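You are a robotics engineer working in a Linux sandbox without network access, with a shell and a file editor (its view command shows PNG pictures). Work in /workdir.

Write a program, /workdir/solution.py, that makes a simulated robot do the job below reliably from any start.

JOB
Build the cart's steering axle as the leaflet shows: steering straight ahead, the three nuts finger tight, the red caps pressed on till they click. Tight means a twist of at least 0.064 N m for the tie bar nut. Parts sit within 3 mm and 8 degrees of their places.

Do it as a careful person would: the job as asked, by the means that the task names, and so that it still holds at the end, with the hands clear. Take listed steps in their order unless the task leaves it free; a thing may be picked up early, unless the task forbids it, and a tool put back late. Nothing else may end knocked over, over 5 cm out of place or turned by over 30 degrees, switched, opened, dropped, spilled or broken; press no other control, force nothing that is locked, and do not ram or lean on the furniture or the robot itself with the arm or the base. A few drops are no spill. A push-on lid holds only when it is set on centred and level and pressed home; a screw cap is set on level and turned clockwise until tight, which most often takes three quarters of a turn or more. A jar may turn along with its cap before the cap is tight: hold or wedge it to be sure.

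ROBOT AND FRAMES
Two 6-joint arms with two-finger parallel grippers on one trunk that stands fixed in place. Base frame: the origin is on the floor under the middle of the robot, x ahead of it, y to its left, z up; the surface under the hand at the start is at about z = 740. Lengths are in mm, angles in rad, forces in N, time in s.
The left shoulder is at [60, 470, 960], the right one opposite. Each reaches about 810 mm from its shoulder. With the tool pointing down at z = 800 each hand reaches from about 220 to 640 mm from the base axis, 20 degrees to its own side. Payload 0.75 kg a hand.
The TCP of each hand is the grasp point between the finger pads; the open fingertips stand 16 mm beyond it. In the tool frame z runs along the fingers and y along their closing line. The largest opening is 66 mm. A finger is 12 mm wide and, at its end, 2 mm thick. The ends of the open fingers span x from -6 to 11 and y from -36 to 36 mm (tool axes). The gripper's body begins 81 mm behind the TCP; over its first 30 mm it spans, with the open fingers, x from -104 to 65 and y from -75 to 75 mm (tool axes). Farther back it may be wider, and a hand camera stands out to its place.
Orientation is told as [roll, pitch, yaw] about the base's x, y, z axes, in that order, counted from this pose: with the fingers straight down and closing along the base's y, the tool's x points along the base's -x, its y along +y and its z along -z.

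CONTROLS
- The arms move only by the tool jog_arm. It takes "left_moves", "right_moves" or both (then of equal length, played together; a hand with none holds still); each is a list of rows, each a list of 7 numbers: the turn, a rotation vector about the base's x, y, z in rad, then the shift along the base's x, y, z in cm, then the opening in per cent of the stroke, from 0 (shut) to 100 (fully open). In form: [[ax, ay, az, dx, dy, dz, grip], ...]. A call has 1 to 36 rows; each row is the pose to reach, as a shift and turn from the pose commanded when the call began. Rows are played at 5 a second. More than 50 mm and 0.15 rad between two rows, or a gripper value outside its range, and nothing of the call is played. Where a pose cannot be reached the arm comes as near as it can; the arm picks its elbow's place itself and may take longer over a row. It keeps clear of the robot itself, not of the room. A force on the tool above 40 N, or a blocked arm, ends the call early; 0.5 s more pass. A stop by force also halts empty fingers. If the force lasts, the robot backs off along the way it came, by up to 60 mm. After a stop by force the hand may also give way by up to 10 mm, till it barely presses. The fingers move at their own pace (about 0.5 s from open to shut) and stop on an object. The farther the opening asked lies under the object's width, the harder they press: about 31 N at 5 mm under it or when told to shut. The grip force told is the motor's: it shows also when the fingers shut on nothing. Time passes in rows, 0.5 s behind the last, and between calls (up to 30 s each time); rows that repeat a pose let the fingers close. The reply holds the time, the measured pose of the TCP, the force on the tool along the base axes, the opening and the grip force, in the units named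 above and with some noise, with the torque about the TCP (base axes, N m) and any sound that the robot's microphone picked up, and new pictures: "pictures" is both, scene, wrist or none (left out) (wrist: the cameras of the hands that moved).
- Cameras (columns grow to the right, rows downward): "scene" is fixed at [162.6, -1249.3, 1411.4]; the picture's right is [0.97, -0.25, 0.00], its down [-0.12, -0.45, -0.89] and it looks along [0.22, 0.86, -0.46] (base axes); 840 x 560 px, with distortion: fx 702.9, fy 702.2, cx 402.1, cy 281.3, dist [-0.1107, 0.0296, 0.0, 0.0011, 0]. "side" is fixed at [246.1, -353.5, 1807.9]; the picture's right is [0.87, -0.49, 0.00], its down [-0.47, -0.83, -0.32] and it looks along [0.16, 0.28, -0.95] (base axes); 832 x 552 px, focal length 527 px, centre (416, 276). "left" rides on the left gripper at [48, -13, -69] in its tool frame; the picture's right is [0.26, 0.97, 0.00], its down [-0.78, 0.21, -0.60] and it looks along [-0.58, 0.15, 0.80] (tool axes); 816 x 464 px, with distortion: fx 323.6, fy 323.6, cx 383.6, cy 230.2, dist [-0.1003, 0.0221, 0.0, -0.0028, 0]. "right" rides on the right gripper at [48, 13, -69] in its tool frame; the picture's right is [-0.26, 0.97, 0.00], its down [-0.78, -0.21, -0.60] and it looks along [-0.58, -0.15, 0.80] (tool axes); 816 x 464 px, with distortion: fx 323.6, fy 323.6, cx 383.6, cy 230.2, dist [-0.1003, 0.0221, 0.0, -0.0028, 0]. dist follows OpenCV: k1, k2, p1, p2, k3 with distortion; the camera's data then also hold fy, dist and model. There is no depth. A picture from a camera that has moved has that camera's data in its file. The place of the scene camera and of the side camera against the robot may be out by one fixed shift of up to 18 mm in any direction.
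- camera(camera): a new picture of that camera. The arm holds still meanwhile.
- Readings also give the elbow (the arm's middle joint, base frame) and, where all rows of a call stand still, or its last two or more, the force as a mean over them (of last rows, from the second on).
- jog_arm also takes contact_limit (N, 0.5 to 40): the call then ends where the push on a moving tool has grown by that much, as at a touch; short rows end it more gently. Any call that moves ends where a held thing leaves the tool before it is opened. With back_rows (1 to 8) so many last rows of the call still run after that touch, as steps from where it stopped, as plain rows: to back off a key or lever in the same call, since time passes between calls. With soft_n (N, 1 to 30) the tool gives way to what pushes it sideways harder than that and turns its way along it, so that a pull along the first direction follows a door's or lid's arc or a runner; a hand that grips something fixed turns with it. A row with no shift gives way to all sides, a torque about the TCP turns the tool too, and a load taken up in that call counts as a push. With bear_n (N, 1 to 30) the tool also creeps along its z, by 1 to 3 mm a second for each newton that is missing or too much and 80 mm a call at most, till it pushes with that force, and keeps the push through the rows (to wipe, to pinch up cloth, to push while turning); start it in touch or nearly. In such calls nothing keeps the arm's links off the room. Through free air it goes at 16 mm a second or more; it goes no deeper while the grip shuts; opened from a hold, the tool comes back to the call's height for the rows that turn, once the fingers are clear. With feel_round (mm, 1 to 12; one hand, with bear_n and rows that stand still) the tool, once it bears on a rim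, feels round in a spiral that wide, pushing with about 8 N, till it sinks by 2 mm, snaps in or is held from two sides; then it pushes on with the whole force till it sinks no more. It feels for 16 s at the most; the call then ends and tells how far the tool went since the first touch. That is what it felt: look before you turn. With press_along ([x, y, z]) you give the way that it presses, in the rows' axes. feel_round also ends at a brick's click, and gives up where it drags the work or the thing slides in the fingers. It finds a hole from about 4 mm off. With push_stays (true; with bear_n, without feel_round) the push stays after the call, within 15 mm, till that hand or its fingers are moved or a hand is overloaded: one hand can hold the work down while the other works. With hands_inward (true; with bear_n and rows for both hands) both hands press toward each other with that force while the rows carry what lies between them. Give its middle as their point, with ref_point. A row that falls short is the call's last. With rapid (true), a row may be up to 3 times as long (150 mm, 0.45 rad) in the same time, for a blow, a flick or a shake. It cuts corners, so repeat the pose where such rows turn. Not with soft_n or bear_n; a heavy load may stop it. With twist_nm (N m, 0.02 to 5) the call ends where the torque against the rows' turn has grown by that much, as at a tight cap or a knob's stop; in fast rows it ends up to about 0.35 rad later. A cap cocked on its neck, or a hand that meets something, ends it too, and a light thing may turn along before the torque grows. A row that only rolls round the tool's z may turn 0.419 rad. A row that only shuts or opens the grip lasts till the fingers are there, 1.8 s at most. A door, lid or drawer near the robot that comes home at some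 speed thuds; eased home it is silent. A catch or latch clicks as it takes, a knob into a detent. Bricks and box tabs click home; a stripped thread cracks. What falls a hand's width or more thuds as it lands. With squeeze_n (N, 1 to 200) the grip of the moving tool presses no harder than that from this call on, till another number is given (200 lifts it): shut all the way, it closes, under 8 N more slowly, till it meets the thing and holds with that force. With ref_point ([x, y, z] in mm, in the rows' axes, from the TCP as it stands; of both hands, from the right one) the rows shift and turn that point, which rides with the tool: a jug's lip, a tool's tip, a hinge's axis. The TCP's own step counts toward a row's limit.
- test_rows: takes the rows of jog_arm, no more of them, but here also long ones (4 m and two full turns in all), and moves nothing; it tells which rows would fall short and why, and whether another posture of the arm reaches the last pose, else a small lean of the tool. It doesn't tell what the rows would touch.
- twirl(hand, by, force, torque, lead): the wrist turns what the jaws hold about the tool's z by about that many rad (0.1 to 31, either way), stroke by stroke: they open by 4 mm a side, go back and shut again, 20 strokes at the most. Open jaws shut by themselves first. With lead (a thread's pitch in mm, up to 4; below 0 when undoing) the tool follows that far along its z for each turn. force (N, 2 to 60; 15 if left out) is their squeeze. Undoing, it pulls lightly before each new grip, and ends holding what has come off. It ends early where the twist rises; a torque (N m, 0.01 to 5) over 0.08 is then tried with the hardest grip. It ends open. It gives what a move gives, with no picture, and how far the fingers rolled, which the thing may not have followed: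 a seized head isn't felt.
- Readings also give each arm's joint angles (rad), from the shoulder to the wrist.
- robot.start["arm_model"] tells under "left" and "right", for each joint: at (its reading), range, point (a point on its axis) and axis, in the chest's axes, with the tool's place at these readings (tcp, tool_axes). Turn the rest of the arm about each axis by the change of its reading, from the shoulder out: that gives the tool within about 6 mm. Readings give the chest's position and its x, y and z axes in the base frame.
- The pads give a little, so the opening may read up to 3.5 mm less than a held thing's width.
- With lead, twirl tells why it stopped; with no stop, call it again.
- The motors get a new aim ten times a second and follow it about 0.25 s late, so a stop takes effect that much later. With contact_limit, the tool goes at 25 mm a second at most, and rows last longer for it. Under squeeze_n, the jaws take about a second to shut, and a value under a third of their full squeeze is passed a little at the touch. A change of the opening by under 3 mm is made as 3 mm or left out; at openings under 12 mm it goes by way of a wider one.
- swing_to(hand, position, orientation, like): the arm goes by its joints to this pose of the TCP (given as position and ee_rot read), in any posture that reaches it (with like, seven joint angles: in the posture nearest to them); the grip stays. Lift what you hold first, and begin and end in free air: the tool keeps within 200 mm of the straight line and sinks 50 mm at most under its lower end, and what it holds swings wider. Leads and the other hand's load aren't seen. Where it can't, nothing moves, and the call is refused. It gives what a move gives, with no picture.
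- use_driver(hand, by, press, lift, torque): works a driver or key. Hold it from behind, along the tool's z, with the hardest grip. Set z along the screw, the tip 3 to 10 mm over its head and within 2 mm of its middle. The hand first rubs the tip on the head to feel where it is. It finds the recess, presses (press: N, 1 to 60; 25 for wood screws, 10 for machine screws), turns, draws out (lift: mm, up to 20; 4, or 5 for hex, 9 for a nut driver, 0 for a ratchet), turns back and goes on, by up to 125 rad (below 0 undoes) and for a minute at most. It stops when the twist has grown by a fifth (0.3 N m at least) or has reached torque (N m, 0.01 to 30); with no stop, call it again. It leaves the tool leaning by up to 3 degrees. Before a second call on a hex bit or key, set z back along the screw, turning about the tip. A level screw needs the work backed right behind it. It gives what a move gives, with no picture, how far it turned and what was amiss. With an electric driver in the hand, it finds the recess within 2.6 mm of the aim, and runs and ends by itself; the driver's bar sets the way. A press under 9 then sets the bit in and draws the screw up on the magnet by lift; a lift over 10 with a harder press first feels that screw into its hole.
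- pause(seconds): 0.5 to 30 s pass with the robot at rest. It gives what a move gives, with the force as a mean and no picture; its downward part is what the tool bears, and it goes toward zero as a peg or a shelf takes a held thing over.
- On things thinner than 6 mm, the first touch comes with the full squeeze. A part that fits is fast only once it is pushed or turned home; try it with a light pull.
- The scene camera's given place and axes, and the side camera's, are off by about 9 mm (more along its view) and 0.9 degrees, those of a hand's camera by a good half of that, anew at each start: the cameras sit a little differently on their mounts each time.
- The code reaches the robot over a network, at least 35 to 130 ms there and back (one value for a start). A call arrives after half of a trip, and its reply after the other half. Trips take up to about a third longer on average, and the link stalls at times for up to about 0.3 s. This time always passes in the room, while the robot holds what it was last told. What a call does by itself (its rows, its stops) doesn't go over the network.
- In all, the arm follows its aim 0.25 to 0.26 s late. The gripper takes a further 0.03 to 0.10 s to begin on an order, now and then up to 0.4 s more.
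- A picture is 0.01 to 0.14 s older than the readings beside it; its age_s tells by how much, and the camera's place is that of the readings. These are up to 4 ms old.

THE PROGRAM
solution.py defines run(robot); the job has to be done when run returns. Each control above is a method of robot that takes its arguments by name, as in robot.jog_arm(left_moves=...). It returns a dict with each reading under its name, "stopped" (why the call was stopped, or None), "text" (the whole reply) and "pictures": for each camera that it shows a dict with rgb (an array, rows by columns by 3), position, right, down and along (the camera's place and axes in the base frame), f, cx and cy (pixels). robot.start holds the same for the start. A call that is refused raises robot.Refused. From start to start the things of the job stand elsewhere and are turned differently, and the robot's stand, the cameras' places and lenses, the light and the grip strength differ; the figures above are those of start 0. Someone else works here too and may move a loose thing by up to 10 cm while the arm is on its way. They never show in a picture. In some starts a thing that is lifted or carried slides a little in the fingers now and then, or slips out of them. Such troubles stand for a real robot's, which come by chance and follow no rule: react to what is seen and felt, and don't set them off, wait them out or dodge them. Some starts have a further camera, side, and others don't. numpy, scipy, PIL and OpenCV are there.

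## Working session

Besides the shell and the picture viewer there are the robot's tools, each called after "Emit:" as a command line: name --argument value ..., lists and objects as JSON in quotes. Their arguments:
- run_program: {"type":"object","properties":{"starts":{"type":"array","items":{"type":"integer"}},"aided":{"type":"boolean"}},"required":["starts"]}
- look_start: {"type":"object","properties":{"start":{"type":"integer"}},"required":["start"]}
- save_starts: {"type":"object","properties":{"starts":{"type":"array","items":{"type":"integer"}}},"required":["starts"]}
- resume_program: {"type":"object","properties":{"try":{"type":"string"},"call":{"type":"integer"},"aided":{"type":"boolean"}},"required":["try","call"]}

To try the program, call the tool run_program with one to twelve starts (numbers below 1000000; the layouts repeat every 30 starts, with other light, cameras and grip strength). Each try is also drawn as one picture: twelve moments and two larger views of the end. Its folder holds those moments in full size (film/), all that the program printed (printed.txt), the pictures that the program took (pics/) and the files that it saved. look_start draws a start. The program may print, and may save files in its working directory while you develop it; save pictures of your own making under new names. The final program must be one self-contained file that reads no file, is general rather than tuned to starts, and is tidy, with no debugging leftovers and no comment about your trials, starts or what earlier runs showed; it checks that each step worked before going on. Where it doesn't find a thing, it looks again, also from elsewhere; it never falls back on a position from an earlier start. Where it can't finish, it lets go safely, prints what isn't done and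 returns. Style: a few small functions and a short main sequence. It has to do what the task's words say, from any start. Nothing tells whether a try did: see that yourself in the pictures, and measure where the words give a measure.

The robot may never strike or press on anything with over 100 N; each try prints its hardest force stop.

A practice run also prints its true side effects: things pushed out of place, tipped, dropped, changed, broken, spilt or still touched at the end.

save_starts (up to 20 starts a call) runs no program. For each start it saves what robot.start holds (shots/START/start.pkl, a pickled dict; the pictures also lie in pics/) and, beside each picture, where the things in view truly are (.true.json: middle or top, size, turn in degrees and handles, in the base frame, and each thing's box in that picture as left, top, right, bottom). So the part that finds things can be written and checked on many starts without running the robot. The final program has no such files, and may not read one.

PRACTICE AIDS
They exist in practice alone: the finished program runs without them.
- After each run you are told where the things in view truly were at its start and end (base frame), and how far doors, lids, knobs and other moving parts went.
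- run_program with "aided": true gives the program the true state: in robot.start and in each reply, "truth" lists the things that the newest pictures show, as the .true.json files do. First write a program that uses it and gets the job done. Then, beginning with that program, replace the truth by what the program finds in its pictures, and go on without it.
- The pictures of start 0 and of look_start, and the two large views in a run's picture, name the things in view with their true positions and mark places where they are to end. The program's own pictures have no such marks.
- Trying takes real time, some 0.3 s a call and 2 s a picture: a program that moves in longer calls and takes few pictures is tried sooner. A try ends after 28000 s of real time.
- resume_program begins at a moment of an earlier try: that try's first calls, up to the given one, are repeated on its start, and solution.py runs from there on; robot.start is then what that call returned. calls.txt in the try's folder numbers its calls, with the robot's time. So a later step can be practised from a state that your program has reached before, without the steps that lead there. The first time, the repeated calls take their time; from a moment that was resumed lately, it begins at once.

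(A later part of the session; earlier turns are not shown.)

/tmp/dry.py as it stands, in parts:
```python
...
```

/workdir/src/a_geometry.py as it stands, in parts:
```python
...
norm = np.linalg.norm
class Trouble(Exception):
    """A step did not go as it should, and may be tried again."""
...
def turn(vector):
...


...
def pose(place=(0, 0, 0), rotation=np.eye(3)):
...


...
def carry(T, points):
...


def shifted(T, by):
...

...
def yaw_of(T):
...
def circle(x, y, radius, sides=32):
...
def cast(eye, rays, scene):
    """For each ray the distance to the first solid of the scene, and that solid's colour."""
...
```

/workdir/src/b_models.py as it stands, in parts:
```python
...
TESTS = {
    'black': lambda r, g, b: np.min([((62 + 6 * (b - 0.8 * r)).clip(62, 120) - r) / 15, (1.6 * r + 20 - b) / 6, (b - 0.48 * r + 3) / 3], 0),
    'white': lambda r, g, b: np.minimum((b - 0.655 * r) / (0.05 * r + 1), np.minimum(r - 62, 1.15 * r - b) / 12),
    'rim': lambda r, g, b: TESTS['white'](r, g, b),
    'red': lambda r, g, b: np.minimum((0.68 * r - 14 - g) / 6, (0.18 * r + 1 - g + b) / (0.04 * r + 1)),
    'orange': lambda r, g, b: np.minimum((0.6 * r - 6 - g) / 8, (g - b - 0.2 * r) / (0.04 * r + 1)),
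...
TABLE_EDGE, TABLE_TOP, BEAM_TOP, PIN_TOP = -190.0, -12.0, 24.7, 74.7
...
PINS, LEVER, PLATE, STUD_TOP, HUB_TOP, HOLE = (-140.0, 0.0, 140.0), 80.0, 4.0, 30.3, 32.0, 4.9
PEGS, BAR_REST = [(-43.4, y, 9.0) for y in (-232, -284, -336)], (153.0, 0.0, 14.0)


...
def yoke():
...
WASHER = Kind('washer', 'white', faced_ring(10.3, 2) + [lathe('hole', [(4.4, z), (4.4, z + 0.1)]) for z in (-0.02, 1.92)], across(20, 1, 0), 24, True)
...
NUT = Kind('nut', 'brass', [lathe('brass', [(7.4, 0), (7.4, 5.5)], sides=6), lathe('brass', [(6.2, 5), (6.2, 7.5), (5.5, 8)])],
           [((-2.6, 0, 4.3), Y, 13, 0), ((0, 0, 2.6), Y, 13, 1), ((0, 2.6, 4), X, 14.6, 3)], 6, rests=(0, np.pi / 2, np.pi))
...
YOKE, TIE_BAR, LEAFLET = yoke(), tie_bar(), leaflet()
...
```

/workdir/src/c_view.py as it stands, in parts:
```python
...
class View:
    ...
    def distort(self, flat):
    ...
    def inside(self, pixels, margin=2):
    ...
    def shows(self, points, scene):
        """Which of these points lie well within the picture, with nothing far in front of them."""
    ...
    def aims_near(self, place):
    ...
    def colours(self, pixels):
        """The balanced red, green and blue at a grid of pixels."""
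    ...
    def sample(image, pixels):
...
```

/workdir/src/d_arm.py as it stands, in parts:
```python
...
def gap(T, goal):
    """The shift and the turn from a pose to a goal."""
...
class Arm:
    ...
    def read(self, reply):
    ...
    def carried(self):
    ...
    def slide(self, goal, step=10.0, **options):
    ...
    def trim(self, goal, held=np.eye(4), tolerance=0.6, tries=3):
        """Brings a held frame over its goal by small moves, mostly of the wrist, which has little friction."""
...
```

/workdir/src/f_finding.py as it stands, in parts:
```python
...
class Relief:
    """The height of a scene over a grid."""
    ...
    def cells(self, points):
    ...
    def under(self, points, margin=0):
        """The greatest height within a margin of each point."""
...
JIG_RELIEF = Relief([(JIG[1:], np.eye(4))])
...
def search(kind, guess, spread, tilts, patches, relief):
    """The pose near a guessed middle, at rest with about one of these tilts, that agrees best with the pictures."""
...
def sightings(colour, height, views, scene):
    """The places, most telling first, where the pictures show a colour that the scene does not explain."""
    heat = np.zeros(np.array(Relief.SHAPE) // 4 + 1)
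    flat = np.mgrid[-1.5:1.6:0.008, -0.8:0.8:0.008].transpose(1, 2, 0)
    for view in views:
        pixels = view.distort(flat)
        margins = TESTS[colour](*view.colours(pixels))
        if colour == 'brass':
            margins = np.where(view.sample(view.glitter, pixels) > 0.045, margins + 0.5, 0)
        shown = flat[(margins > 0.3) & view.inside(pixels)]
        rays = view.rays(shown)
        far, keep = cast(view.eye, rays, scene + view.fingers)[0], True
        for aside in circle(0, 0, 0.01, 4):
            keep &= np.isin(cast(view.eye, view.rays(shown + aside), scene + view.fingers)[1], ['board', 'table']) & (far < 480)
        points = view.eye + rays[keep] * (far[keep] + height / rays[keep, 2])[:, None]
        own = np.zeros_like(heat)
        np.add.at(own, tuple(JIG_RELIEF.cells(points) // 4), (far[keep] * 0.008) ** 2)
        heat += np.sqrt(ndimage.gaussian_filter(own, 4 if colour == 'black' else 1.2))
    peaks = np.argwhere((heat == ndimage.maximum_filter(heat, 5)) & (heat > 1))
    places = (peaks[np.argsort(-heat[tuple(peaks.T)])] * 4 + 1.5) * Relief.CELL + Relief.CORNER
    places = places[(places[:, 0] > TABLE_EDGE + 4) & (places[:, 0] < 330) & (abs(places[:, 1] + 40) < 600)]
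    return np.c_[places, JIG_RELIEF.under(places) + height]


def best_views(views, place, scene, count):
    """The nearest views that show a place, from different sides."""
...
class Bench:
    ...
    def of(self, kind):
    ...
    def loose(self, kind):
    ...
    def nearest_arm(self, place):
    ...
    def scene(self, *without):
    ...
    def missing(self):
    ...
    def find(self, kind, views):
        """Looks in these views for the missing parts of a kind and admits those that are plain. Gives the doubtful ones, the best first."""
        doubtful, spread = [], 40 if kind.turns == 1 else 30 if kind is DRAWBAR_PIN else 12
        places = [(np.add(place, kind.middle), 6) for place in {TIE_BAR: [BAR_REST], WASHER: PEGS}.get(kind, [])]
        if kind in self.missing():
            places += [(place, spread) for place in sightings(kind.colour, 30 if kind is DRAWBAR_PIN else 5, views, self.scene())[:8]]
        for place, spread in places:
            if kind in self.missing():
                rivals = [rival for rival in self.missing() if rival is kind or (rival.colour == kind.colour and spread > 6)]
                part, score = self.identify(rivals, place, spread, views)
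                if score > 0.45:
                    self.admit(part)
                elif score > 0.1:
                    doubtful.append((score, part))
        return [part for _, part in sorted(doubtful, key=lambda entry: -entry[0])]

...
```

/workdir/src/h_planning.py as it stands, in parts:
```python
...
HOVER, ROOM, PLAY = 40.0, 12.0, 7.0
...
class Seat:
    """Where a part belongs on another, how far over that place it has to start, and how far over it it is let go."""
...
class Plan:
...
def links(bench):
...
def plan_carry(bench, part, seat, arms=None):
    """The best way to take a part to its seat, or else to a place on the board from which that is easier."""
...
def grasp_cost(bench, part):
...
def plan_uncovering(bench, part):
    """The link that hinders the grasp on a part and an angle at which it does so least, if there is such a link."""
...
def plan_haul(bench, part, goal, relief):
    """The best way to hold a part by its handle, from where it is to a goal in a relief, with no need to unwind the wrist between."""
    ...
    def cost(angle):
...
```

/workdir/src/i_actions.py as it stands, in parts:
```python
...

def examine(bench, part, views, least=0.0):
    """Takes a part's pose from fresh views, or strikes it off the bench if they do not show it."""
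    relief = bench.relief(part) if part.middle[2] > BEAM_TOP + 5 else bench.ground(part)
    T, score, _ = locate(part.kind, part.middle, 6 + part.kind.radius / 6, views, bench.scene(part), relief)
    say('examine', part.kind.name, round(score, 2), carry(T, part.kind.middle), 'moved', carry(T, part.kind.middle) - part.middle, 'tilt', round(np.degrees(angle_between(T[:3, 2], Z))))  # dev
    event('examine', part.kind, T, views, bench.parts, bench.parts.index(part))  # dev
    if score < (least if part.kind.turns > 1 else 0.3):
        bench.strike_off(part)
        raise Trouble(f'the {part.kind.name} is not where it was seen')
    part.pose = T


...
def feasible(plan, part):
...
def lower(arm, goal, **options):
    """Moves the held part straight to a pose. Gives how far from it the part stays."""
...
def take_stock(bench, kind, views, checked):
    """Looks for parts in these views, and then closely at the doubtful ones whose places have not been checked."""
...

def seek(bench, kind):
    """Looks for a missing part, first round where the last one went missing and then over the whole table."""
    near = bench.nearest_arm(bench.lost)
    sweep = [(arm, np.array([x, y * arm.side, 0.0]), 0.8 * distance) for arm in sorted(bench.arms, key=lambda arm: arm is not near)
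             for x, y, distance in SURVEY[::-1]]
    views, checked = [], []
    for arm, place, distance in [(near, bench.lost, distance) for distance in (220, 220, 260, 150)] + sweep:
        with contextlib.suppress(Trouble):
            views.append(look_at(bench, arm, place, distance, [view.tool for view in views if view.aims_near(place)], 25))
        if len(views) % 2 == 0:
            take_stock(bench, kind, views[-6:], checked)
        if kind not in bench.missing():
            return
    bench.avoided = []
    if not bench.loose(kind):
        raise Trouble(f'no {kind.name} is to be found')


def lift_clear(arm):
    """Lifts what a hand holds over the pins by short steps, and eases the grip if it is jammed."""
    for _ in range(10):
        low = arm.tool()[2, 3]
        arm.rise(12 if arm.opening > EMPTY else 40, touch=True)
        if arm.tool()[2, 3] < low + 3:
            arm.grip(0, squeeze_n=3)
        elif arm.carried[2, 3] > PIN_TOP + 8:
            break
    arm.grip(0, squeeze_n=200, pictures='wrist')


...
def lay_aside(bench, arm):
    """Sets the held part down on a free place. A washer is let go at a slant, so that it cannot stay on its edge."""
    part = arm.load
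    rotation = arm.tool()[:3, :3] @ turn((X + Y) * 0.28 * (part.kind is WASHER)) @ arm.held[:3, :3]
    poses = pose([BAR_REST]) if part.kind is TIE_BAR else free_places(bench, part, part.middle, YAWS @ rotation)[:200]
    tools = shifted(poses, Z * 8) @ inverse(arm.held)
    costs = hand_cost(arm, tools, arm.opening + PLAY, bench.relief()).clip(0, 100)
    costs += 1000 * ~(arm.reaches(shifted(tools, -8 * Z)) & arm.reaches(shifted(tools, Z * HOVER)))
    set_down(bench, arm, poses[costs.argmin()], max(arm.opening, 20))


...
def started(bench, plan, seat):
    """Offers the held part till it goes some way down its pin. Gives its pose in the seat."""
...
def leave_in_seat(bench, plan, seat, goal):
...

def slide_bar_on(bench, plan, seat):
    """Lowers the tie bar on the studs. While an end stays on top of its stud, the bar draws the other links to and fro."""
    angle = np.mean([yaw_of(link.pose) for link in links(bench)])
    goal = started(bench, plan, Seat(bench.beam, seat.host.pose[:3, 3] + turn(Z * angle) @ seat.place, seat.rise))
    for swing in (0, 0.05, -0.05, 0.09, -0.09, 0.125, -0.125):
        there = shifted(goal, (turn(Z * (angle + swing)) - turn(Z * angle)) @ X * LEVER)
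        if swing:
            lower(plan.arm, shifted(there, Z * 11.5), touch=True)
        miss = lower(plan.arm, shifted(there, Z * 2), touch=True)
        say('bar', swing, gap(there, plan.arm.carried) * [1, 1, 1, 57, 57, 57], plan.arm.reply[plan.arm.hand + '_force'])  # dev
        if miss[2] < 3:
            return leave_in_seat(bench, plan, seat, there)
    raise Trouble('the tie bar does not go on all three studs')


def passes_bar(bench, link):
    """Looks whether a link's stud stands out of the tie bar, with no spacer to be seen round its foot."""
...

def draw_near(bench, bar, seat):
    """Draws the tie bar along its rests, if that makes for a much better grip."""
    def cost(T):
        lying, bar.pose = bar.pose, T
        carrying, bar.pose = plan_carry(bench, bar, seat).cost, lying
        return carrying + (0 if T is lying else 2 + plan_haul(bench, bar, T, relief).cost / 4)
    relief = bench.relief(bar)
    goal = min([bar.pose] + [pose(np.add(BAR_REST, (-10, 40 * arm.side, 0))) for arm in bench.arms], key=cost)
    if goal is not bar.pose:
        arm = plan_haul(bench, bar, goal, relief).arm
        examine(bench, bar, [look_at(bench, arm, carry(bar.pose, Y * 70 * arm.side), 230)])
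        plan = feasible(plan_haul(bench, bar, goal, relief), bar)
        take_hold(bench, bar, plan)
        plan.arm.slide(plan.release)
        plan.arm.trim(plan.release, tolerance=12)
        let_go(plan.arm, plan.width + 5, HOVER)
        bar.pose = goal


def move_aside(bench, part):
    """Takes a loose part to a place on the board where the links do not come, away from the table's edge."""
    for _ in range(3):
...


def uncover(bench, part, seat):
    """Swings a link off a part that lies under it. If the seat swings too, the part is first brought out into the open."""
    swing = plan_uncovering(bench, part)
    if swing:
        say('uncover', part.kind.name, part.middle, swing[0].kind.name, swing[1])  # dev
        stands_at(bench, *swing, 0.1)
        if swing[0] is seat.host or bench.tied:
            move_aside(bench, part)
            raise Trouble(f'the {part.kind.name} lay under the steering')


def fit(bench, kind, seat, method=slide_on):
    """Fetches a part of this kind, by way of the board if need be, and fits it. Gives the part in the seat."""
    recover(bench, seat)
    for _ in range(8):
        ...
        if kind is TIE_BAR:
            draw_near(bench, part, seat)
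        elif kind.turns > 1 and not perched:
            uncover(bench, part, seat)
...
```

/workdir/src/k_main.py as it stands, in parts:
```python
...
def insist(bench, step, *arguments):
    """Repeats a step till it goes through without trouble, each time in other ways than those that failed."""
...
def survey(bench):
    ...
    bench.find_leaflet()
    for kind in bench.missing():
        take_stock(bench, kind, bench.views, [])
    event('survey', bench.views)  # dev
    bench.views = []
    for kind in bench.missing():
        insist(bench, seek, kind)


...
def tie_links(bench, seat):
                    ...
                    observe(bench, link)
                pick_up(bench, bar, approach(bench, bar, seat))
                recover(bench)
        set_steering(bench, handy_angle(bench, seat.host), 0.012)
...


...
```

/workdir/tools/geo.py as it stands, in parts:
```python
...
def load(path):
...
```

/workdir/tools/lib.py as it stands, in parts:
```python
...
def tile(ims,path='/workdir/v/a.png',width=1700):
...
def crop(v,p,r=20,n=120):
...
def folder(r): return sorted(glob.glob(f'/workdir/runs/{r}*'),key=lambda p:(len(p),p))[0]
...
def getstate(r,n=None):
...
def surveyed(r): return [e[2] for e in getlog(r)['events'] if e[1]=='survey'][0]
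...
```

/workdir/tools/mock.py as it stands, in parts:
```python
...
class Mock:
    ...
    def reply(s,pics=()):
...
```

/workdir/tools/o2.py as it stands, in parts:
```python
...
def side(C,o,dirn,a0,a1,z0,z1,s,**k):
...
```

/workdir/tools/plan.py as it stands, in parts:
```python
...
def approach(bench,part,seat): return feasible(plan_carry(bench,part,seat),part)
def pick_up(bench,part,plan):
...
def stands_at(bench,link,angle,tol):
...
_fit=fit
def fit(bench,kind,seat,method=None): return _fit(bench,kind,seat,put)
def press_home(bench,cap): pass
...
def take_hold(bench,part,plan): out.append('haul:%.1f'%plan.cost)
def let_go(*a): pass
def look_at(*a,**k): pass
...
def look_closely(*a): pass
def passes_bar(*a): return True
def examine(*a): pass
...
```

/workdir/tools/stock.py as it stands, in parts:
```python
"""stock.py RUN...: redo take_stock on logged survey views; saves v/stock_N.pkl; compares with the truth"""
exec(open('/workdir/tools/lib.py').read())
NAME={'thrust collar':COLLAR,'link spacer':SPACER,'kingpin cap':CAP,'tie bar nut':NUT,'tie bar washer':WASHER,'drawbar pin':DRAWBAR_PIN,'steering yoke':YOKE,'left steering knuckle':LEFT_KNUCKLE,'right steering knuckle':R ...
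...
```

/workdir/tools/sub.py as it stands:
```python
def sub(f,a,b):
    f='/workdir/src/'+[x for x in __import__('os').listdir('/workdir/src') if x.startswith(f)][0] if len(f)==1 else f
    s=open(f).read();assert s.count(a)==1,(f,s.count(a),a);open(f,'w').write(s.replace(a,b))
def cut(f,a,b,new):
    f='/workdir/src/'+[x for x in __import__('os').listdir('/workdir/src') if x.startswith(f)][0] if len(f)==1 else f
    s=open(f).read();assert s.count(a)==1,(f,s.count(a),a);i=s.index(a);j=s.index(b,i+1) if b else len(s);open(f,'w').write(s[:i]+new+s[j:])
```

```bash
cd /workdir; cat > /tmp/n6.py <<'EOF'
exec(open('/workdir/tools/lib.py').read())
say=lambda *a:None
TN=pickle.load(open('/workdir/v/nuts.pkl','rb'))
def sight2(colour, height, views, scene, relax, gl, power=.5):
    heat = np.zeros(np.array(Relief.SHAPE) // 4 + 1);seen=heat.copy()
    flat = np.mgrid[-1.5:1.6:0.008, -0.8:0.8:0.008].transpose(1, 2, 0)
    for view in views:
        pixels = view.distort(flat)
        margins = TESTS[colour](*view.colours(pixels))
        margins = np.where(view.sample(view.glitter, pixels) > gl, margins + relax, 0)
        shown = flat[(margins > 0.3) & view.inside(pixels)]
        rays = view.rays(shown)
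        far, keep = cast(view.eye, rays, scene + view.fingers)[0], True
        for aside in circle(0, 0, 0.01, 4):
            keep &= np.isin(cast(view.eye, view.rays(shown + aside), scene + view.fingers)[1], ['board', 'table']) & (far < 480)
        points = view.eye + rays[keep] * (far[keep] + height / rays[keep, 2])[:, None]
        own = np.zeros_like(heat)
        np.add.at(own, tuple(JIG_RELIEF.cells(points) // 4), (far[keep] * 0.008) ** 2)
        heat += ndimage.gaussian_filter(own, 1.2)**power
    peaks = np.argwhere((heat == ndimage.maximum_filter(heat, 5)) & (heat > 1))
    o=np.argsort(-heat[tuple(peaks.T)])
    places = (peaks[o] * 4 + 1.5) * Relief.CELL + Relief.CORNER
    k=(places[:, 0] > TABLE_EDGE + 4) & (places[:, 0] < 330) & (abs(places[:, 1] + 40) < 600)
    places = places[k]
    return np.c_[places, JIG_RELIEF.under(places) + height],heat[tuple(peaks.T)][o][k]
ims=[]
for r in sys.argv[1:]:
    s=int(r.split('start')[1])%30;V=surveyed(r);b=getstate(r);b.parts=[p for p in b.parts if p.kind is not NUT];sc=b.scene()
    out=[]
    for relax,gl in ((0,0),(0,.045),(0,.06),(.25,.06),(.5,.045)):
        P,H=sight2('brass',5,V,sc,relax,gl);o=[]
        for p in TN.get(s,[]):
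            d=norm((P-p)[:,:2],axis=1);k=int(d.argmin()) if len(d) and d.min()<12 else -1;o.append(k)
        out.append(f'{o}/{len(P)}')
        if (relax,gl)==(0,.045):
            for p,h in list(zip(P,H))[:10]:
                bv=best_views(V,p,sc,1);im=crop(bv[0],p,25,110) if bv else np.zeros((110,110,3),'u1')
                im=im.copy();cv2.putText(im,f'{p[0]:.0f},{p[1]:.0f} {h:.1f}',(2,12),0,.38,(255,0,0));ims.append(im)
            ims+=[np.zeros((110,110,3),'u1')]*(-len(ims)%10)
    print(r,' '.join(out),flush=True)
tile(ims,width=1100)
EOF
timeout 560 python3 /tmp/n6.py 028_start49 028_start36 028_start40 028_start58 027_start18 027_start23 027_start24 027_start20
```

```text
028_start49 [3, 0, -1]/21 [1, 0, -1]/14 [1, 0, -1]/11 [2, 0, 14]/17 [7, 0, 21]/24
028_start36 []/17 []/10 []/9 []/12 []/15
028_start40 []/8 []/7 []/7 []/8 []/11
028_start58 [4, 2, 3]/23 [2, 0, 1]/16 [2, 1, 0]/15 [2, 0, 1]/16 [3, 0, 1]/22
027_start18 [0, 1, 9]/48 [0, 1, 7]/20 [0, 1, 6]/18 [0, 1, 9]/22 [0, 1, 11]/31
027_start23 [5, 0, 3]/21 [2, 0, 1]/15 [2, 0, 1]/12 [3, 0, 1]/16 [8, 0, 3]/23
027_start24 [1, 2, 0]/20 [0, 2, 1]/7 [0, 2, 1]/7 [0, 1, 2]/13 [0, 1, 3]/22
027_start20 []/17 []/13 []/12 []/17 []/22
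```

View /workdir/v/a.png

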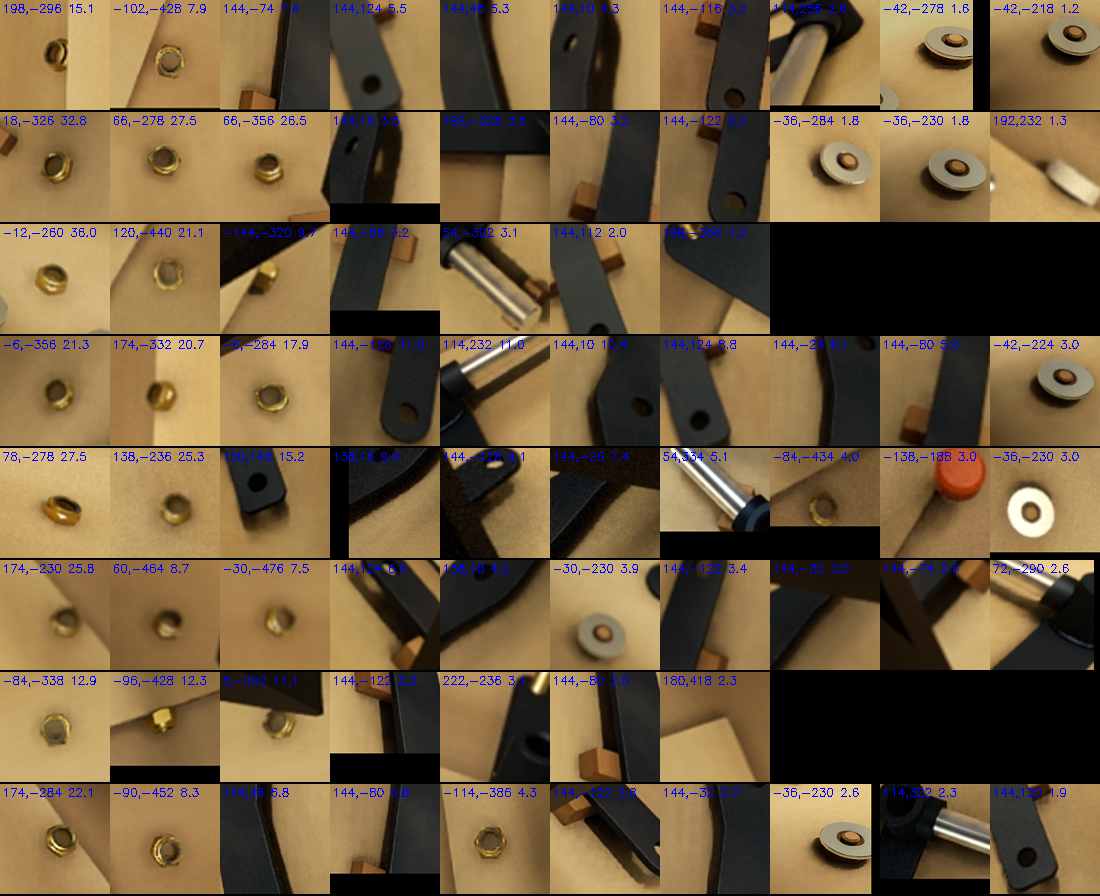

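```bash
cd /workdir; cat > /tmp/e1.py <<'EOF'
exec(open('/workdir/tools/sub.py').read())
sub('f',"""            margins = np.where(view.sample(view.glitter, pixels) > 0.045, margins + 0.5, 0)
""","""            margins *= view.sample(view.glitter, pixels) > 0.055
""")
cut('i','def seek(bench, kind):','def lift_clear','''def least_seen(bench, views, aims):
    """The place round which most of the table is yet to be seen twice from near by, away from earlier aims and best on the working arm's side."""
    places, scene = np.c_[TABLE_GRID, JIG_RELIEF.under(TABLE_GRID) + 5], bench.scene()
    seen = sum((view.shows(places, scene) & (norm(places - view.eye, axis=1) < 340) for view in views), np.zeros(len(places)))
    worth = np.exp(-(norm(places[:, None] - places, axis=2) / 90) ** 2) @ np.exp(-seen)
    for aim in aims:
        worth *= 1 - 0.7 * np.exp(-(norm(places - aim, axis=1) / 90) ** 2)
    return places[np.argmax(worth * [0.5 if bench.nearest_arm(place).parked else 1 for place in places])]


def seek(bench, kind):
    """Looks for a missing part, first round where the last one went missing and then wherever the table has been seen least."""
    views, bench.views, checked = bench.views, [], []
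    aims = [] if views else [bench.lost] * 2
    for rank in range(16):
        aims += [least_seen(bench, views, aims)] if rank == len(aims) else []
        place = aims[rank]
        for distance in (260, 150) if rank == 1 else (220, 220):
            with contextlib.suppress(Trouble):
                views.append(look_at(bench, bench.nearest_arm(place), place, distance, [view.tool for view in views if view.aims_near(place)], 25))
        say('seek', kind.name, place.round())  # dev
        take_stock(bench, kind, views[-4:], checked)
        if kind not in bench.missing():
            return
    bench.avoided = []
    if not bench.loose(kind):
        raise Trouble(f'no {kind.name} is to be found')


''')
sub('i','''
def examine(bench, part, views, least=0.0):''','''
TABLE_GRID = np.mgrid[-170:231:25, -550:526:25].reshape(2, -1).T


def examine(bench, part, views, least=0.0):''')
sub('k','''    bench.views = []
    for kind in bench.missing():
        insist(bench, seek, kind)
''','''    for kind in bench.missing():
        insist(bench, seek, kind)
    bench.views = []
''')
EOF
python3 /tmp/e1.py; grep -n "MARK\|Trying\|bar \|passes\|plan \|Stopped\|threading\|lined\|set down\|in hand" runs/028_start40/printed.txt | sed -n '/MARK set_steering/,$p' | cut -c1-190 | head -70
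```

```text
287:[491 1114s] MARK set_steering
328:[532 1192s] MARK tie bar
329:[535 1205s] examine tie bar 0.75 [154.23  -1.86  15.42] moved [ 0.99 -2.16 -0.07] tilt 0
330:[535 1205s] plan right 4.7 True [ 39.84 -69.37  46.7 ] tilt 31
333:[542 1215s] in hand 0.47 33.5 [ 1.01 -0.27 -0.25] [-0.08 -1.55 -0.06]
334:[544 1218s] in hand 0.69 33.5 [ 0.36  0.2  -0.07] [-0.01 -0.94 -0.04]
336:[548 1222s] lined up [0. 0.] [ 0.09 -0.93 18.54 -0.52 -0.37 -0.28]
337:[549 1224s] threading [-0.29  0.32  9.22  0.19 -0.08  0.23] rise 16.3 [-2.5, -1.9, -0.6]
338:[550 1225s] bar 0 [ 1.99  1.44  7.65  0.68 -0.7   0.22] [-1.9, -1.9, 4.1]
339:[552 1227s] bar 0.05 [ 1.82  1.69  8.13  0.54 -0.49  0.26] [0.3, -1.2, 4.3]
340:[554 1229s] bar -0.05 [ 1.92  1.29  7.71  0.49 -0.53  0.44] [-0.5, -1.5, 3.2]
341:[556 1231s] bar 0.09 [ 2.32  1.86  8.14  0.54 -0.48  0.28] [0.6, -1.5, 2.1]
342:[558 1233s] bar -0.09 [ 2.12  1.22  7.71  0.58 -0.78  0.44] [1.1, -0.7, 3.7]
343:[560 1235s] bar 0.125 [ 1.68  1.66  7.91  0.54 -0.62  0.2 ] [-0.2, -0.5, 4.3]
344:[562 1238s] bar -0.125 [ 0.27  0.59  3.44  0.32 -0.22  0.25] [0.7, -0.8, 0.3]
347:[566 1243s] seat tie bar 0.38 0.49 [ 0.26 -0.04  2.71]
350:[567 1246s] passes right knuckle 1.0 0.0
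353:[568 1248s] passes yoke 1.0 0.0
356:[569 1250s] passes left knuckle 0.0 0.0
359:[571 1257s] passes left knuckle 0.0 0.03125
362:[572 1261s] passes left knuckle 0.0 0.0
363:Trying again, as the tie bar is not on all three studs.
367:[579 1284s] examine tie bar 0.32 [ 30.82 -73.16  48.88] moved [-0.05  0.84  0.18] tilt 0
368:[579 1284s] plan right 0.5 True [ 31.07 -73.72  46.7 ] tilt 8
371:[584 1293s] in hand 0.81 33.5 [1.51 1.56 0.16] [-0.28  0.33 -0.36]
372:[589 1303s] set down [-67.73 -58.82  -1.67   0.1   -0.43   0.  ]
373:[592 1307s] examine tie bar 0.62 [ 84.09 -60.47   2.42] moved [-0.88 -0.76 -6.24] tilt 0
374:[592 1307s] MARK set_steering
401:[629 1382s] MARK tie bar
402:[632 1394s] examine tie bar 0.75 [ 85.01 -59.12   1.76] moved [ 0.93  1.35 -0.65] tilt 0
403:Trying again, as no hand can take the tie bar.
404:[632 1394s] MARK set_steering
408:[636 1406s] MARK tie bar
409:[639 1416s] identify tie bar [153.  -0.] [145.  -4.  16.] -0.68 0
410:[639 1416s] identify tie bar [ 84. -74.] [ 85. -59.   2.] 0.66 0
411:[641 1426s] identify tie bar [153.  -0.] [150.  14.  77.] -0.56 0
412:[641 1426s] identify tie bar [ 84. -68.] [ 85. -59.   2.] 0.64 0
413:[641 1426s] identify tie bar [102. 334.] [ 15. 352.   2.] 0.0 0
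414:[641 1426s] identify tie bar [258.  28.] [266.  22. 189.] 0.0 0
415:[643 1441s] identify tie bar [153.  -0.] [150.  14.  77.] -0.56 0
416:[643 1441s] identify tie bar [  84. -110.] [ 85. -59.   2.] 0.63 0
417:[643 1441s] identify tie bar [102. 334.] [ 15. 352.   2.] 0.0 0
418:[643 1441s] identify tie bar [258.  28.] [266.  22. 189.] 0.0 0
419:[645 1456s] identify tie bar [153.  -0.] [149.   9.  77.] -0.49 0
420:[645 1456s] identify tie bar [  84. -116.] [ 86. -60.   2.] 0.56 0
421:[645 1456s] identify tie bar [258.  28.] [249.  68. 202.] 0.0 0
422:[647 1468s] identify tie bar [ 276. -320.] [ 304. -295.  231.] 0.0 0
423:[649 1477s] identify tie bar [ 276. -320.] [ 307. -291.  213.] 0.0 0
424:[651 1487s] identify tie bar [153.  -0.] [150. -13.  76.] -0.55 0
425:[651 1487s] identify tie bar [  84. -170.] [ 85. -83.   2.] 0.38 0
426:[651 1487s] identify tie bar [ 84. -14.] [ 85. -59.   2.] 0.56 0
427:[651 1487s] identify tie bar [ 276. -320.] [ 293. -303.  203.] 0.0 0
428:[653 1502s] identify tie bar [153.  -0.] [150. -13.  76.] -0.55 0
429:[653 1502s] identify tie bar [84. -2.] [ 85. -59.   2.] 0.61 0
430:[653 1502s] identify tie bar [  84. -152.] [ 86. -91.   2.] 0.47 0
431:[655 1516s] examine tie bar 0.75 [ 85.6  -60.08   1.86] moved [ 0.04 31.3   0.21] tilt 0
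432:Trying again, as no hand can take the tie bar.
433:[655 1516s] MARK set_steering
437:[659 1529s] MARK tie bar
438:[662 1544s] examine tie bar 0.7 [ 85.19 -59.83   2.29] moved [-0.41  0.25  0.42] tilt 0
439:Trying again, as no hand can take the tie bar.
440:[662 1544s] MARK set_steering
444:[666 1562s] MARK tie bar
445:[669 1573s] identify tie bar [153.  -0.] [150. -14.  27.] -0.53 0
446:[669 1573s] identify tie bar [ 84. -56.] [ 85. -60.   2.] 0.65 0
447:[672 1586s] identify tie bar [153.  -0.] [153. -17.   2.] -0.6 0
448:[672 1586s] identify tie bar [ 84. -68.] [ 86. -60.   2.] 0.67 0
449:[674 1596s] identify tie bar [153.  -0.] [153. -17.   2.] -0.6 0
450:[674 1596s] identify tie bar [  84. -128.] [ 85. -60.   2.] 0.7 0
451:[677 1610s] identify tie bar [153.  -0.] [142.  11.   2.] -0.68 0
```

```bash
cd /workdir; grep -h "\] bar \|passes" runs/028_start*/printed.txt | cut -c1-150 | awk '{$1="";$2="";print}' | head -80
```

```text
  bar 0 [-0.45 0.61 4.04 0.33 -0.01 0.37] [-0.9, -0.2, -0.5]
  passes right knuckle 1.0 0.0
  passes yoke 1.0 0.0
  passes left knuckle 1.0 0.0
  bar 0 [ 0.56 0.59 2.97 0.27 -0.03 -0.12] [0.4, 0.4, -0.4]
  passes right knuckle 1.0 0.0
  passes yoke 1.0 0.0
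  passes left knuckle 1.0 0.0
  bar 0 [ 0.26 -0.4 2.33 -0.17 -0.4 0.21] [1.3, -0.7, 0.1]
  passes right knuckle 1.0 0.0
  passes yoke 1.0 0.0
  passes left knuckle 1.0 0.0
  bar 0 [ 1.99 1.44 7.65 0.68 -0.7 0.22] [-1.9, -1.9, 4.1]
  bar 0.05 [ 1.82 1.69 8.13 0.54 -0.49 0.26] [0.3, -1.2, 4.3]
  bar -0.05 [ 1.92 1.29 7.71 0.49 -0.53 0.44] [-0.5, -1.5, 3.2]
  bar 0.09 [ 2.32 1.86 8.14 0.54 -0.48 0.28] [0.6, -1.5, 2.1]
  bar -0.09 [ 2.12 1.22 7.71 0.58 -0.78 0.44] [1.1, -0.7, 3.7]
  bar 0.125 [ 1.68 1.66 7.91 0.54 -0.62 0.2 ] [-0.2, -0.5, 4.3]
  bar -0.125 [ 0.27 0.59 3.44 0.32 -0.22 0.25] [0.7, -0.8, 0.3]
  passes right knuckle 1.0 0.0
  passes yoke 1.0 0.0
  passes left knuckle 0.0 0.0
  passes left knuckle 0.0 0.03125
  passes left knuckle 0.0 0.0
  bar 0 [ 0.74 -1.26 4.49 -0.53 -0.41 0.19] [0.4, -0.4, -0.5]
  passes right knuckle 1.0 0.0
  passes yoke 1.0 0.0
  passes left knuckle 1.0 0.0
  bar 0 [-1.87 0.03 1.57 -0.44 0.57 -0.03] [-0.3, -0.4, -1.0]
  passes right knuckle 1.0 0.0
  passes yoke 1.0 0.0
  passes left knuckle 1.0 0.0
  bar 0 [-0.39 0.04 1.45 0.04 0.31 0.29] [0.6, 0.4, 0.2]
  passes right knuckle 1.0 0.0
  passes yoke 1.0 0.0
  passes left knuckle 1.0 0.0
  bar 0 [ 1.56 1.68 4.89 0.23 -0.55 0.23] [-1.0, 0.6, 0.5]
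  passes right knuckle 1.0 0.0
  passes yoke 1.0 0.0
  passes left knuckle 1.0 0.0
  bar 0 [ 0.1 0.49 3.22 -0.02 -0.09 0.06] [0.5, -0.7, -0.1]
  passes right knuckle 1.0 0.0
  passes yoke 1.0 0.0
  passes left knuckle 1.0 0.0
  bar 0 [ 1.65 1.27 5.54 0.33 -0.27 0.01] [-0.3, -0.1, -0.1]
  bar 0.05 [ 0.52 0.49 5.07 0.23 0.03 -0.02] [-0.4, 0.6, 0.9]
  bar -0.05 [ 1.8 0.96 5.13 0.44 -0.41 0.24] [0.1, 0.9, 0.3]
  bar 0.09 [ 2.1 1.55 4.94 0.46 -0.25 0.05] [-1.2, -1.0, 2.7]
  passes right knuckle 1.0 0.0
  passes yoke 1.0 0.0
  passes left knuckle 0.9375 0.0
  bar 0 [-0.79 0.1 2.97 -0.01 0.09 0.21] [-2.0, -1.1, -0.8]
  passes right knuckle 1.0 0.0
  passes yoke 1.0 0.0
  passes left knuckle 1.0 0.0
```

```bash
cd /workdir; cat > /tmp/e2.py <<'EOF'
exec(open('/workdir/tools/sub.py').read())
sub('b',"""PEGS, BAR_REST = [(-43.4, y, 9.0) for y in (-232, -284, -336)], (153.0, 0.0, 14.0)
""","""PEGS, BAR_RESTS = [(-43.4, y, 9.0) for y in (-232, -284, -336)], np.array([(153.0, 0, 14), (143, -40, 14), (143, 40, 14)])
""")
sub('f',"{TIE_BAR: [BAR_REST], WASHER: PEGS}","{TIE_BAR: BAR_RESTS[:1], WASHER: PEGS}")
sub('i',"poses = pose([BAR_REST]) if part.kind is TIE_BAR","poses = pose(BAR_RESTS) if part.kind is TIE_BAR")
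cut('i','def slide_bar_on','def passes_bar','''def slide_bar_on(bench, plan, seat):
    """Lowers the tie bar on the studs. While an end stays on top of its stud, the bar is twisted and draws the other links to and fro."""
    angle = np.mean([yaw_of(link.pose) for link in links(bench)])
    goal = started(bench, plan, Seat(bench.beam, seat.host.pose[:3, 3] + turn(Z * angle) @ seat.place, seat.rise))
    for swing, twist in [(0, 0), *((0.045 * swing, 0.017 * twist) for twist in (0, 1, -1) for swing in (1, -1, 0)), (0.09, 0), (-0.09, 0)]:
        there = shifted(goal, (turn(Z * (angle + swing)) - turn(Z * angle)) @ X * LEVER) @ pose(rotation=turn(Z * twist))
        if plan.arm.carried[2, 3] < there[2, 3] + 9 and (swing or twist):
            lower(plan.arm, shifted(there, Z * 11.5), touch=True)
        miss = lower(plan.arm, shifted(there, Z * 2), touch=True)
        say('bar', swing, twist, gap(there, plan.arm.carried) * [1, 1, 1, 57, 57, 57], plan.arm.reply[plan.arm.hand + '_force'])  # dev
        if miss[2] < 3.9:
            return leave_in_seat(bench, plan, seat, there)
    raise Trouble('the tie bar does not go on all three studs')


''')
cut('i','def draw_near','def move_aside','''def draw_bar(bench, bar, cost):
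    """Draws the tie bar along its rests, if that lowers a cost by much."""
    def total(T):
        lying, bar.pose = bar.pose, T
        after, bar.pose = cost(), lying
        return after + (0 if T is lying else 2 + plan_haul(bench, bar, T, relief).cost / 4)
    relief = bench.relief(bar)
    goal = min([bar.pose, *pose(BAR_RESTS[1:])], key=total) if abs(bar.pose[2, 3] - BAR_RESTS[0, 2]) < 4 else bar.pose
    if goal is not bar.pose:
        arm = plan_haul(bench, bar, goal, relief).arm
        examine(bench, bar, [look_at(bench, arm, carry(bar.pose, Y * 70 * arm.side), 230)])
        plan = feasible(plan_haul(bench, bar, goal, relief), bar)
        take_hold(bench, bar, plan)
        plan.arm.slide(plan.release)
        plan.arm.trim(plan.release, tolerance=12)
        let_go(plan.arm, plan.width + 5, HOVER)
        bar.pose = goal


''')
cut('i','def uncover','def fit(','''def uncover(bench, part, seat):
    """Moves the tie bar or a link off a part that it hides from the fingers. If the seat swings too, the part is brought into the open."""
    for bar in bench.loose(TIE_BAR) if np.isinf(grasp_cost(bench, part)) else []:
        draw_bar(bench, bar, lambda: grasp_cost(bench, part))
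    swing = plan_uncovering(bench, part)
    if swing:
        say('uncover', part.kind.name, part.middle, swing[0].kind.name, swing[1])  # dev
        stands_at(bench, *swing, 0.1)
        if swing[0] is seat.host or bench.tied:
            move_aside(bench, part)
            raise Trouble(f'the {part.kind.name} lay under the steering')


''')
sub('i',"            draw_near(bench, part, seat)\n","            draw_bar(bench, part, lambda: plan_carry(bench, part, seat).cost)\n")
sub('k',"""                pick_up(bench, bar, approach(bench, bar, seat))
""","""                rest = min((Seat(bench.beam, place, HOVER) for place in BAR_RESTS), key=lambda rest: plan_carry(bench, bar, rest).cost)
                pick_up(bench, bar, approach(bench, bar, rest))
""")
EOF
python3 /tmp/e2.py; grep -n "BAR_REST\b" src/*; ls runs/028_start40/state_* | xargs -n1 basename | tr '\n' ' '; echo; ls runs/028_start36/state_* | xargs -n1 basename | tr '\n' ' '; grep -n "MARK\|Trying" runs/028_start36/printed.txt | head -30; cat tools/rk.py; cat tools/plan.py
```

```text
state_0079.pkl state_0099.pkl state_0120.pkl state_0139.pkl state_0158.pkl state_0176.pkl state_0206.pkl state_0227.pkl state_0267.pkl state_0303.pkl state_0349.pkl state_0417.pkl state_0438.pkl state_0474.pkl state_0491.pkl state_0532.pkl state_0592.pkl state_0629.pkl state_0632.pkl state_0636.pkl state_0655.pkl state_0659.pkl state_0662.pkl state_0666.pkl state_0683.pkl state_0705.pkl state_0720.pkl state_0740.pkl state_0756.pkl state_0760.pkl state_0763.pkl state_0767.pkl state_0784.pkl state_0789.pkl state_0802.pkl state_0806.pkl state_0835.pkl state_0839.pkl state_0866.pkl 
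state_0038.pkl state_0053.pkl state_0072.pkl state_0103.pkl state_0117.pkl state_0136.pkl state_0157.pkl state_0175.pkl state_0193.pkl state_0207.pkl state_0242.pkl state_0267.pkl state_0305.pkl state_0319.pkl state_0353.pkl state_0367.pkl state_0401.pkl state_0404.pkl state_0437.pkl state_0442.pkl state_0476.pkl state_0481.pkl state_0512.pkl state_0517.pkl state_0551.pkl state_0556.pkl state_0588.pkl state_0593.pkl state_0627.pkl 21:[38 118s] MARK thrust collar
29:[53 174s] MARK thrust collar
44:[72 211s] MARK thrust collar
69:[103 263s] MARK thrust collar
77:[117 298s] MARK thrust collar
92:[136 328s] MARK yoke
107:[157 369s] MARK right knuckle
122:[175 403s] MARK left knuckle
137:[193 438s] MARK red cap
145:[207 465s] MARK red cap
167:[242 523s] MARK red cap
183:[267 575s] MARK red cap
207:[305 636s] MARK spacer
215:[319 667s] MARK spacer
243:[353 729s] MARK spacer
251:[367 761s] MARK spacer
275:[401 823s] MARK spacer
277:Trying again, as no hand can take the spacer.
278:[404 832s] MARK spacer
288:Trying again, as no spacer is to be found.
289:[437 930s] MARK spacer
292:Trying again, as no hand can take the spacer.
293:[442 951s] MARK spacer
301:Trying again, as no spacer is to be found.
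302:[476 1056s] MARK spacer
305:Trying again, as no hand can take the spacer.
306:[481 1074s] MARK spacer
317:Trying again, as no spacer is to be found.
318:[512 1180s] MARK spacer
321:Trying again, as no hand can take the spacer.
Bench.misfits = property(lambda s: 0, lambda s, v: None)
def fixup(b):
    b.rank = 1
    for a in b.arms:
        a.lead = -SAG; a.anchor()
"""plan.py STATE...: plays the whole job on the planner alone"""
exec(open('/workdir/tools/lib.py').read())
out=[]
def approach(bench,part,seat): return feasible(plan_carry(bench,part,seat),part)
def pick_up(bench,part,plan):
    plan.arm.load,plan.arm.held=part,inverse(plan.tool)@part.pose;out.append('%s:%s%.1f(%d/%d)%s'%(part.kind.name.split()[-1][:4],plan.arm.hand[0],plan.cost,np.degrees(angle_between(plan.tool[:3,2],-Z)),np.degrees(angle_between(plan.release[:3,2],-Z)),'' if plan.final else '~'))
def set_down(bench,arm,goal,width):
    p=arm.load;ax=goal[:3,2];R=righting(ax)@goal[:3,:3] if ax[2]>.6 else righting(np.r_[0,0,1.])@turn(unit(np.cross(ax,ax*(1,1,0))+1e-9)*angle_between(ax,ax*(1,1,0)))@goal[:3,:3]
    p.pose=squared(p.kind,rested(p.kind,posed(p.kind,carry(goal,p.kind.middle),R),bench.relief()));arm.load=None
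def put(bench,plan,seat):
    p=plan.arm.load;p.pose,p.seat=plan.goal,seat;plan.arm.load=None
def stands_at(bench,link,angle,tol):
    if abs(yaw_of(link.pose)-angle)<tol: return True
    for _ in range(3):
        plan,held,aim=plan_swing(bench,link,angle);feasible(plan,link);out.append('steer-%s:%s%.1f>%d'%(held.kind.name[0],plan.arm.hand[0],plan.cost,np.degrees(aim)))
        bench.swing(held,aim)
        if abs(aim-angle)<.2: break
    for l in links(bench) if bench.tied else []: l.pose=pose(l.pose[:3,3],turn(Z*angle))
    bench.swing(link,angle);return False
_fit=fit
def fit(bench,kind,seat,method=None): return _fit(bench,kind,seat,put)
def press_home(bench,cap): pass
def tighten(bench,nut,angle):
    p=plan_touch(bench,carry(nut.seat.host.pose,(LEVER,0,NUT_HOME)));out.append('turn:%.2f'%p.cost)
def take_hold(bench,part,plan): out.append('haul:%.1f'%plan.cost)
def let_go(*a): pass
def look_at(*a,**k): pass
def observe(*a): pass
def look_closely(*a): pass
def passes_bar(*a): return True
def examine(*a): pass
def seek(bench,kind): raise Stuck('missing '+kind.name)
Arm.slide=Arm.trim=lambda *a,**k:None
mark=lambda *a:None
say=lambda *a:out.append(' '.join(map(str,a)))
_print=print
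for f in sys.argv[1:]:
    b=loads(open(f,'rb').read());out.clear();t=time.time();print=lambda s:out.append('!!'+s[17:])
    for step,words in STEPS[max(1,b.rank):]:
        try: step(b)
        except Stuck as e: out.append('STUCK '+str(e));break
    _print(f,'%.0fs'%(time.time()-t),' '.join(out),'\n',flush=True)
```

```bash
cd /workdir; timeout 280 python3 tools/plan.py runs/028_start36/state_0401.pkl runs/028_start36/state_0038.pkl 2>&1 | cut -c1-900
```

```text
runs/028_start36/state_0401.pkl 33s haul:1.9 spac:l4.0(22/22) steer-r:r0.7>-59 steer-l:l1.4>-59 bar:r3.3(22/22) wash:r0.3(0/0) wash:r0.3(0/0) steer-y:r1.4>37 wash:r2.9(0/0)~ wash:l0.6(0/0) nut:r3.0(0/0)~ nut:l0.6(0/0) turn:0.01 steer-y:r1.4>-63 nut:r0.3(0/0) turn:0.00 nut:r0.4(0/0) turn:0.00 steer-y:r1.5>0 pin:r0.3(0/0) 

runs/028_start36/state_0038.pkl 77s coll:l3.2(7/7)~ coll:r0.8(7/7) coll:l4.1(7/29) coll:l10.3(14/45)~ coll:l0.3(0/0) yoke:r0.9(0/0) knuc:r1.3(7/7) knuc:l1.9(0/0) cap:l3.1(7/7)~ cap:r0.8(7/7) cap:l2.6(15/14) uncover red cap [-89.13  11.99   6.78] yoke 0.44000000000000017 steer-y:r0.4>25 cap:l0.8(7/7) spac:l2.6(0/0)~ spac:r0.3(0/0) steer-y:r1.4>-63 spac:l3.1(7/7)~ spac:r0.4(0/0) steer-l:l1.2>37 haul:1.9 spac:l4.0(22/22) steer-r:r0.7>-63 steer-l:l1.4>-63 bar:r3.3(22/22) wash:r0.3(0/0) wash:r0.3(0/0) steer-y:r1.4>37 wash:r2.9(0/0)~ wash:l0.6(0/0) nut:r3.0(0/0)~ nut:l0.6(0/0) turn:0.01 steer-y:r1.4>-63 nut:r0.3(0/0) turn:0.00 nut:r0.4(0/0) turn:0.00 steer-y:r1.5>0 pin:r0.3(0/0) 
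```

```bash
cd /workdir; cat > /tmp/b1.py <<'EOF'
exec(open('/workdir/tools/lib.py').read())
say=lambda *a:None
import glob
for r in ['028_start40','028_start30','028_start57','027_start11','027_start23','026_start13','026_start5']:
    f=folder(r);t=open(f+'/printed.txt').read()
    import re
    m=re.search(r'\[(\d+) \d+s\] MARK tie bar',t)
    if not m: continue
    b=getstate(r,int(m.group(1)));bar=b.of(TIE_BAR)[0];yoke=b.of(YOKE)[0]
    bar.pose=pose(carry(yoke.pose,(LEVER,0,16)))
    out=[]
    for place in BAR_RESTS:
        p=plan_carry(b,bar,Seat(b.beam,place,HOVER));out.append(f'{p.arm.hand[0]}{p.cost:.1f}')
    seat=Seat(yoke,(LEVER,0,14),STUD_TOP-14)
    for place in BAR_RESTS:
        bar.pose=pose(place);p=plan_carry(b,bar,seat);out.append(f'back {p.arm.hand[0]}{p.cost:.1f}')
    print(r,round(np.degrees(yaw_of(yoke.pose))),out,flush=True)
# coverage
b=getstate('028_start49');V=surveyed('028_start49');aims=[]
b.arms[0].parked=True;b.arms[1].parked=False
t=time.time()
for i in range(8):
    aims.append(least_seen(b,V,aims))
print([a[:2].round().tolist() for a in aims],time.time()-t)
EOF
timeout 280 python3 /tmp/b1.py
```

```text
028_start40 -60 ['r4.5', 'r3.0', 'r5.5', 'back r4.7', 'back r3.0', 'back r6.5']
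028_start30 -61 ['r5.0', 'r3.3', 'r7.3', 'back r5.0', 'back r3.3', 'back r7.3']
028_start57 -36 ['r1.8', 'r0.9', 'r2.3', 'back r1.8', 'back r0.9', 'back r2.3']
027_start11 -62 ['r7.4', 'r4.0', 'l6.5', 'back r7.4', 'back r4.0', 'back l6.5']
027_start23 -61 ['r4.2', 'r2.6', 'l3.7', 'back r3.9', 'back r2.6', 'back l3.7']
026_start13 -62 ['r9.7', 'r7.2', 'rinf', 'back rinf', 'back r6.6', 'back rinf']
026_start5 -23 ['r2.9', 'r1.7', 'r3.5', 'back r2.9', 'back r1.7', 'back r3.5']
[[-120.0, 500.0], [-120.0, -500.0], [180.0, 250.0], [-20.0, 500.0], [230.0, 25.0], [180.0, 475.0], [-145.0, 250.0], [-170.0, 450.0]] 1.6330878734588623
```

```bash
cd /workdir; for d in runs/02[678]_start*; do n=$(grep -c "left the tool" $d/printed.txt); if [ $n -gt 0 ]; then echo "$d: $(awk '/MARK/{m=$4" "$5} /left the tool/{printf "%s; ", m}' $d/printed.txt)"; fi; done; echo; cat runs/028_start*/printed.txt | grep "Trying again" | sort | uniq -c | sort -rn; grep -h "MARK end" runs/028_start*/printed.txt
```

```text
runs/026_start1: spacer ; 
runs/026_start13: washer ; 
runs/027_start11: nut ; nut ; 
runs/027_start15: left knuckle; 
runs/027_start16: nut ; 
runs/027_start18: spacer ; 
runs/027_start2: yoke ; 
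runs/027_start20: red cap; 
runs/027_start23: yoke ; 
runs/027_start24: nut ; nut ; 
runs/027_start3: red cap; 
runs/027_start9: drawbar pin; 
runs/028_start42: right knuckle; 
runs/028_start47: red cap; 
runs/028_start49: thrust collar; 
runs/028_start55: yoke ; spacer ; 
runs/028_start57: nut ; 

     11 Trying again, as no hand can take the tie bar.
      8 Trying again, as no hand can take the nut.
      6 Trying again, as no spacer is to be found.
      6 Trying again, as no hand can take the spacer.
      5 Trying again, as no nut is to be found.
      3 Trying again, as the nut is not where it was seen.
      3 Trying again, as the left arm was stopped on its way.
      2 Trying again, as the spacer lay under the steering.
      1 Trying again, as the yoke sticks on its pin.
      1 Trying again, as the yoke has turned between the fingers.
      1 Trying again, as the tie bar is not on all three studs.
      1 Trying again, as the tie bar does not go on its pin.
      1 Trying again, as the thrust collar is not where it was seen.
      1 Trying again, as the spacer is not where it was seen.
      1 Trying again, as the right knuckle is not between the fingers.
      1 Trying again, as the nut lay under the steering.
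      1 Trying again, as the nut is not between the fingers.
      1 Trying again, as the fingers have missed the nut.
[1032 2286s] MARK end
[941 2014s] MARK end
[627 1552s] MARK end
[970 2034s] MARK end
[866 2392s] MARK end
[948 1998s] MARK end
[943 1979s] MARK end
[925 1938s] MARK end
[1332 3254s] MARK end
[1000 2071s] MARK end
[935 1921s] MARK end
[947 1916s] MARK end
```

```bash
cd /workdir; python3 tools/build.py 2400 tools/rk.py v/s0/state_0034.pkl; timeout 560 python3 tools/dry.py 2>&1 | grep -v "^\[" | tail -12
```

```text
resume at 34
Stopped, as the steering does not stay where it is set. Not done: steering straight ahead.
real s 174 cpu s 219
```

```bash
cd /workdir; cp -r src bak/src_029; python3 tools/build.py 6000
```

```text
resume at 0
```

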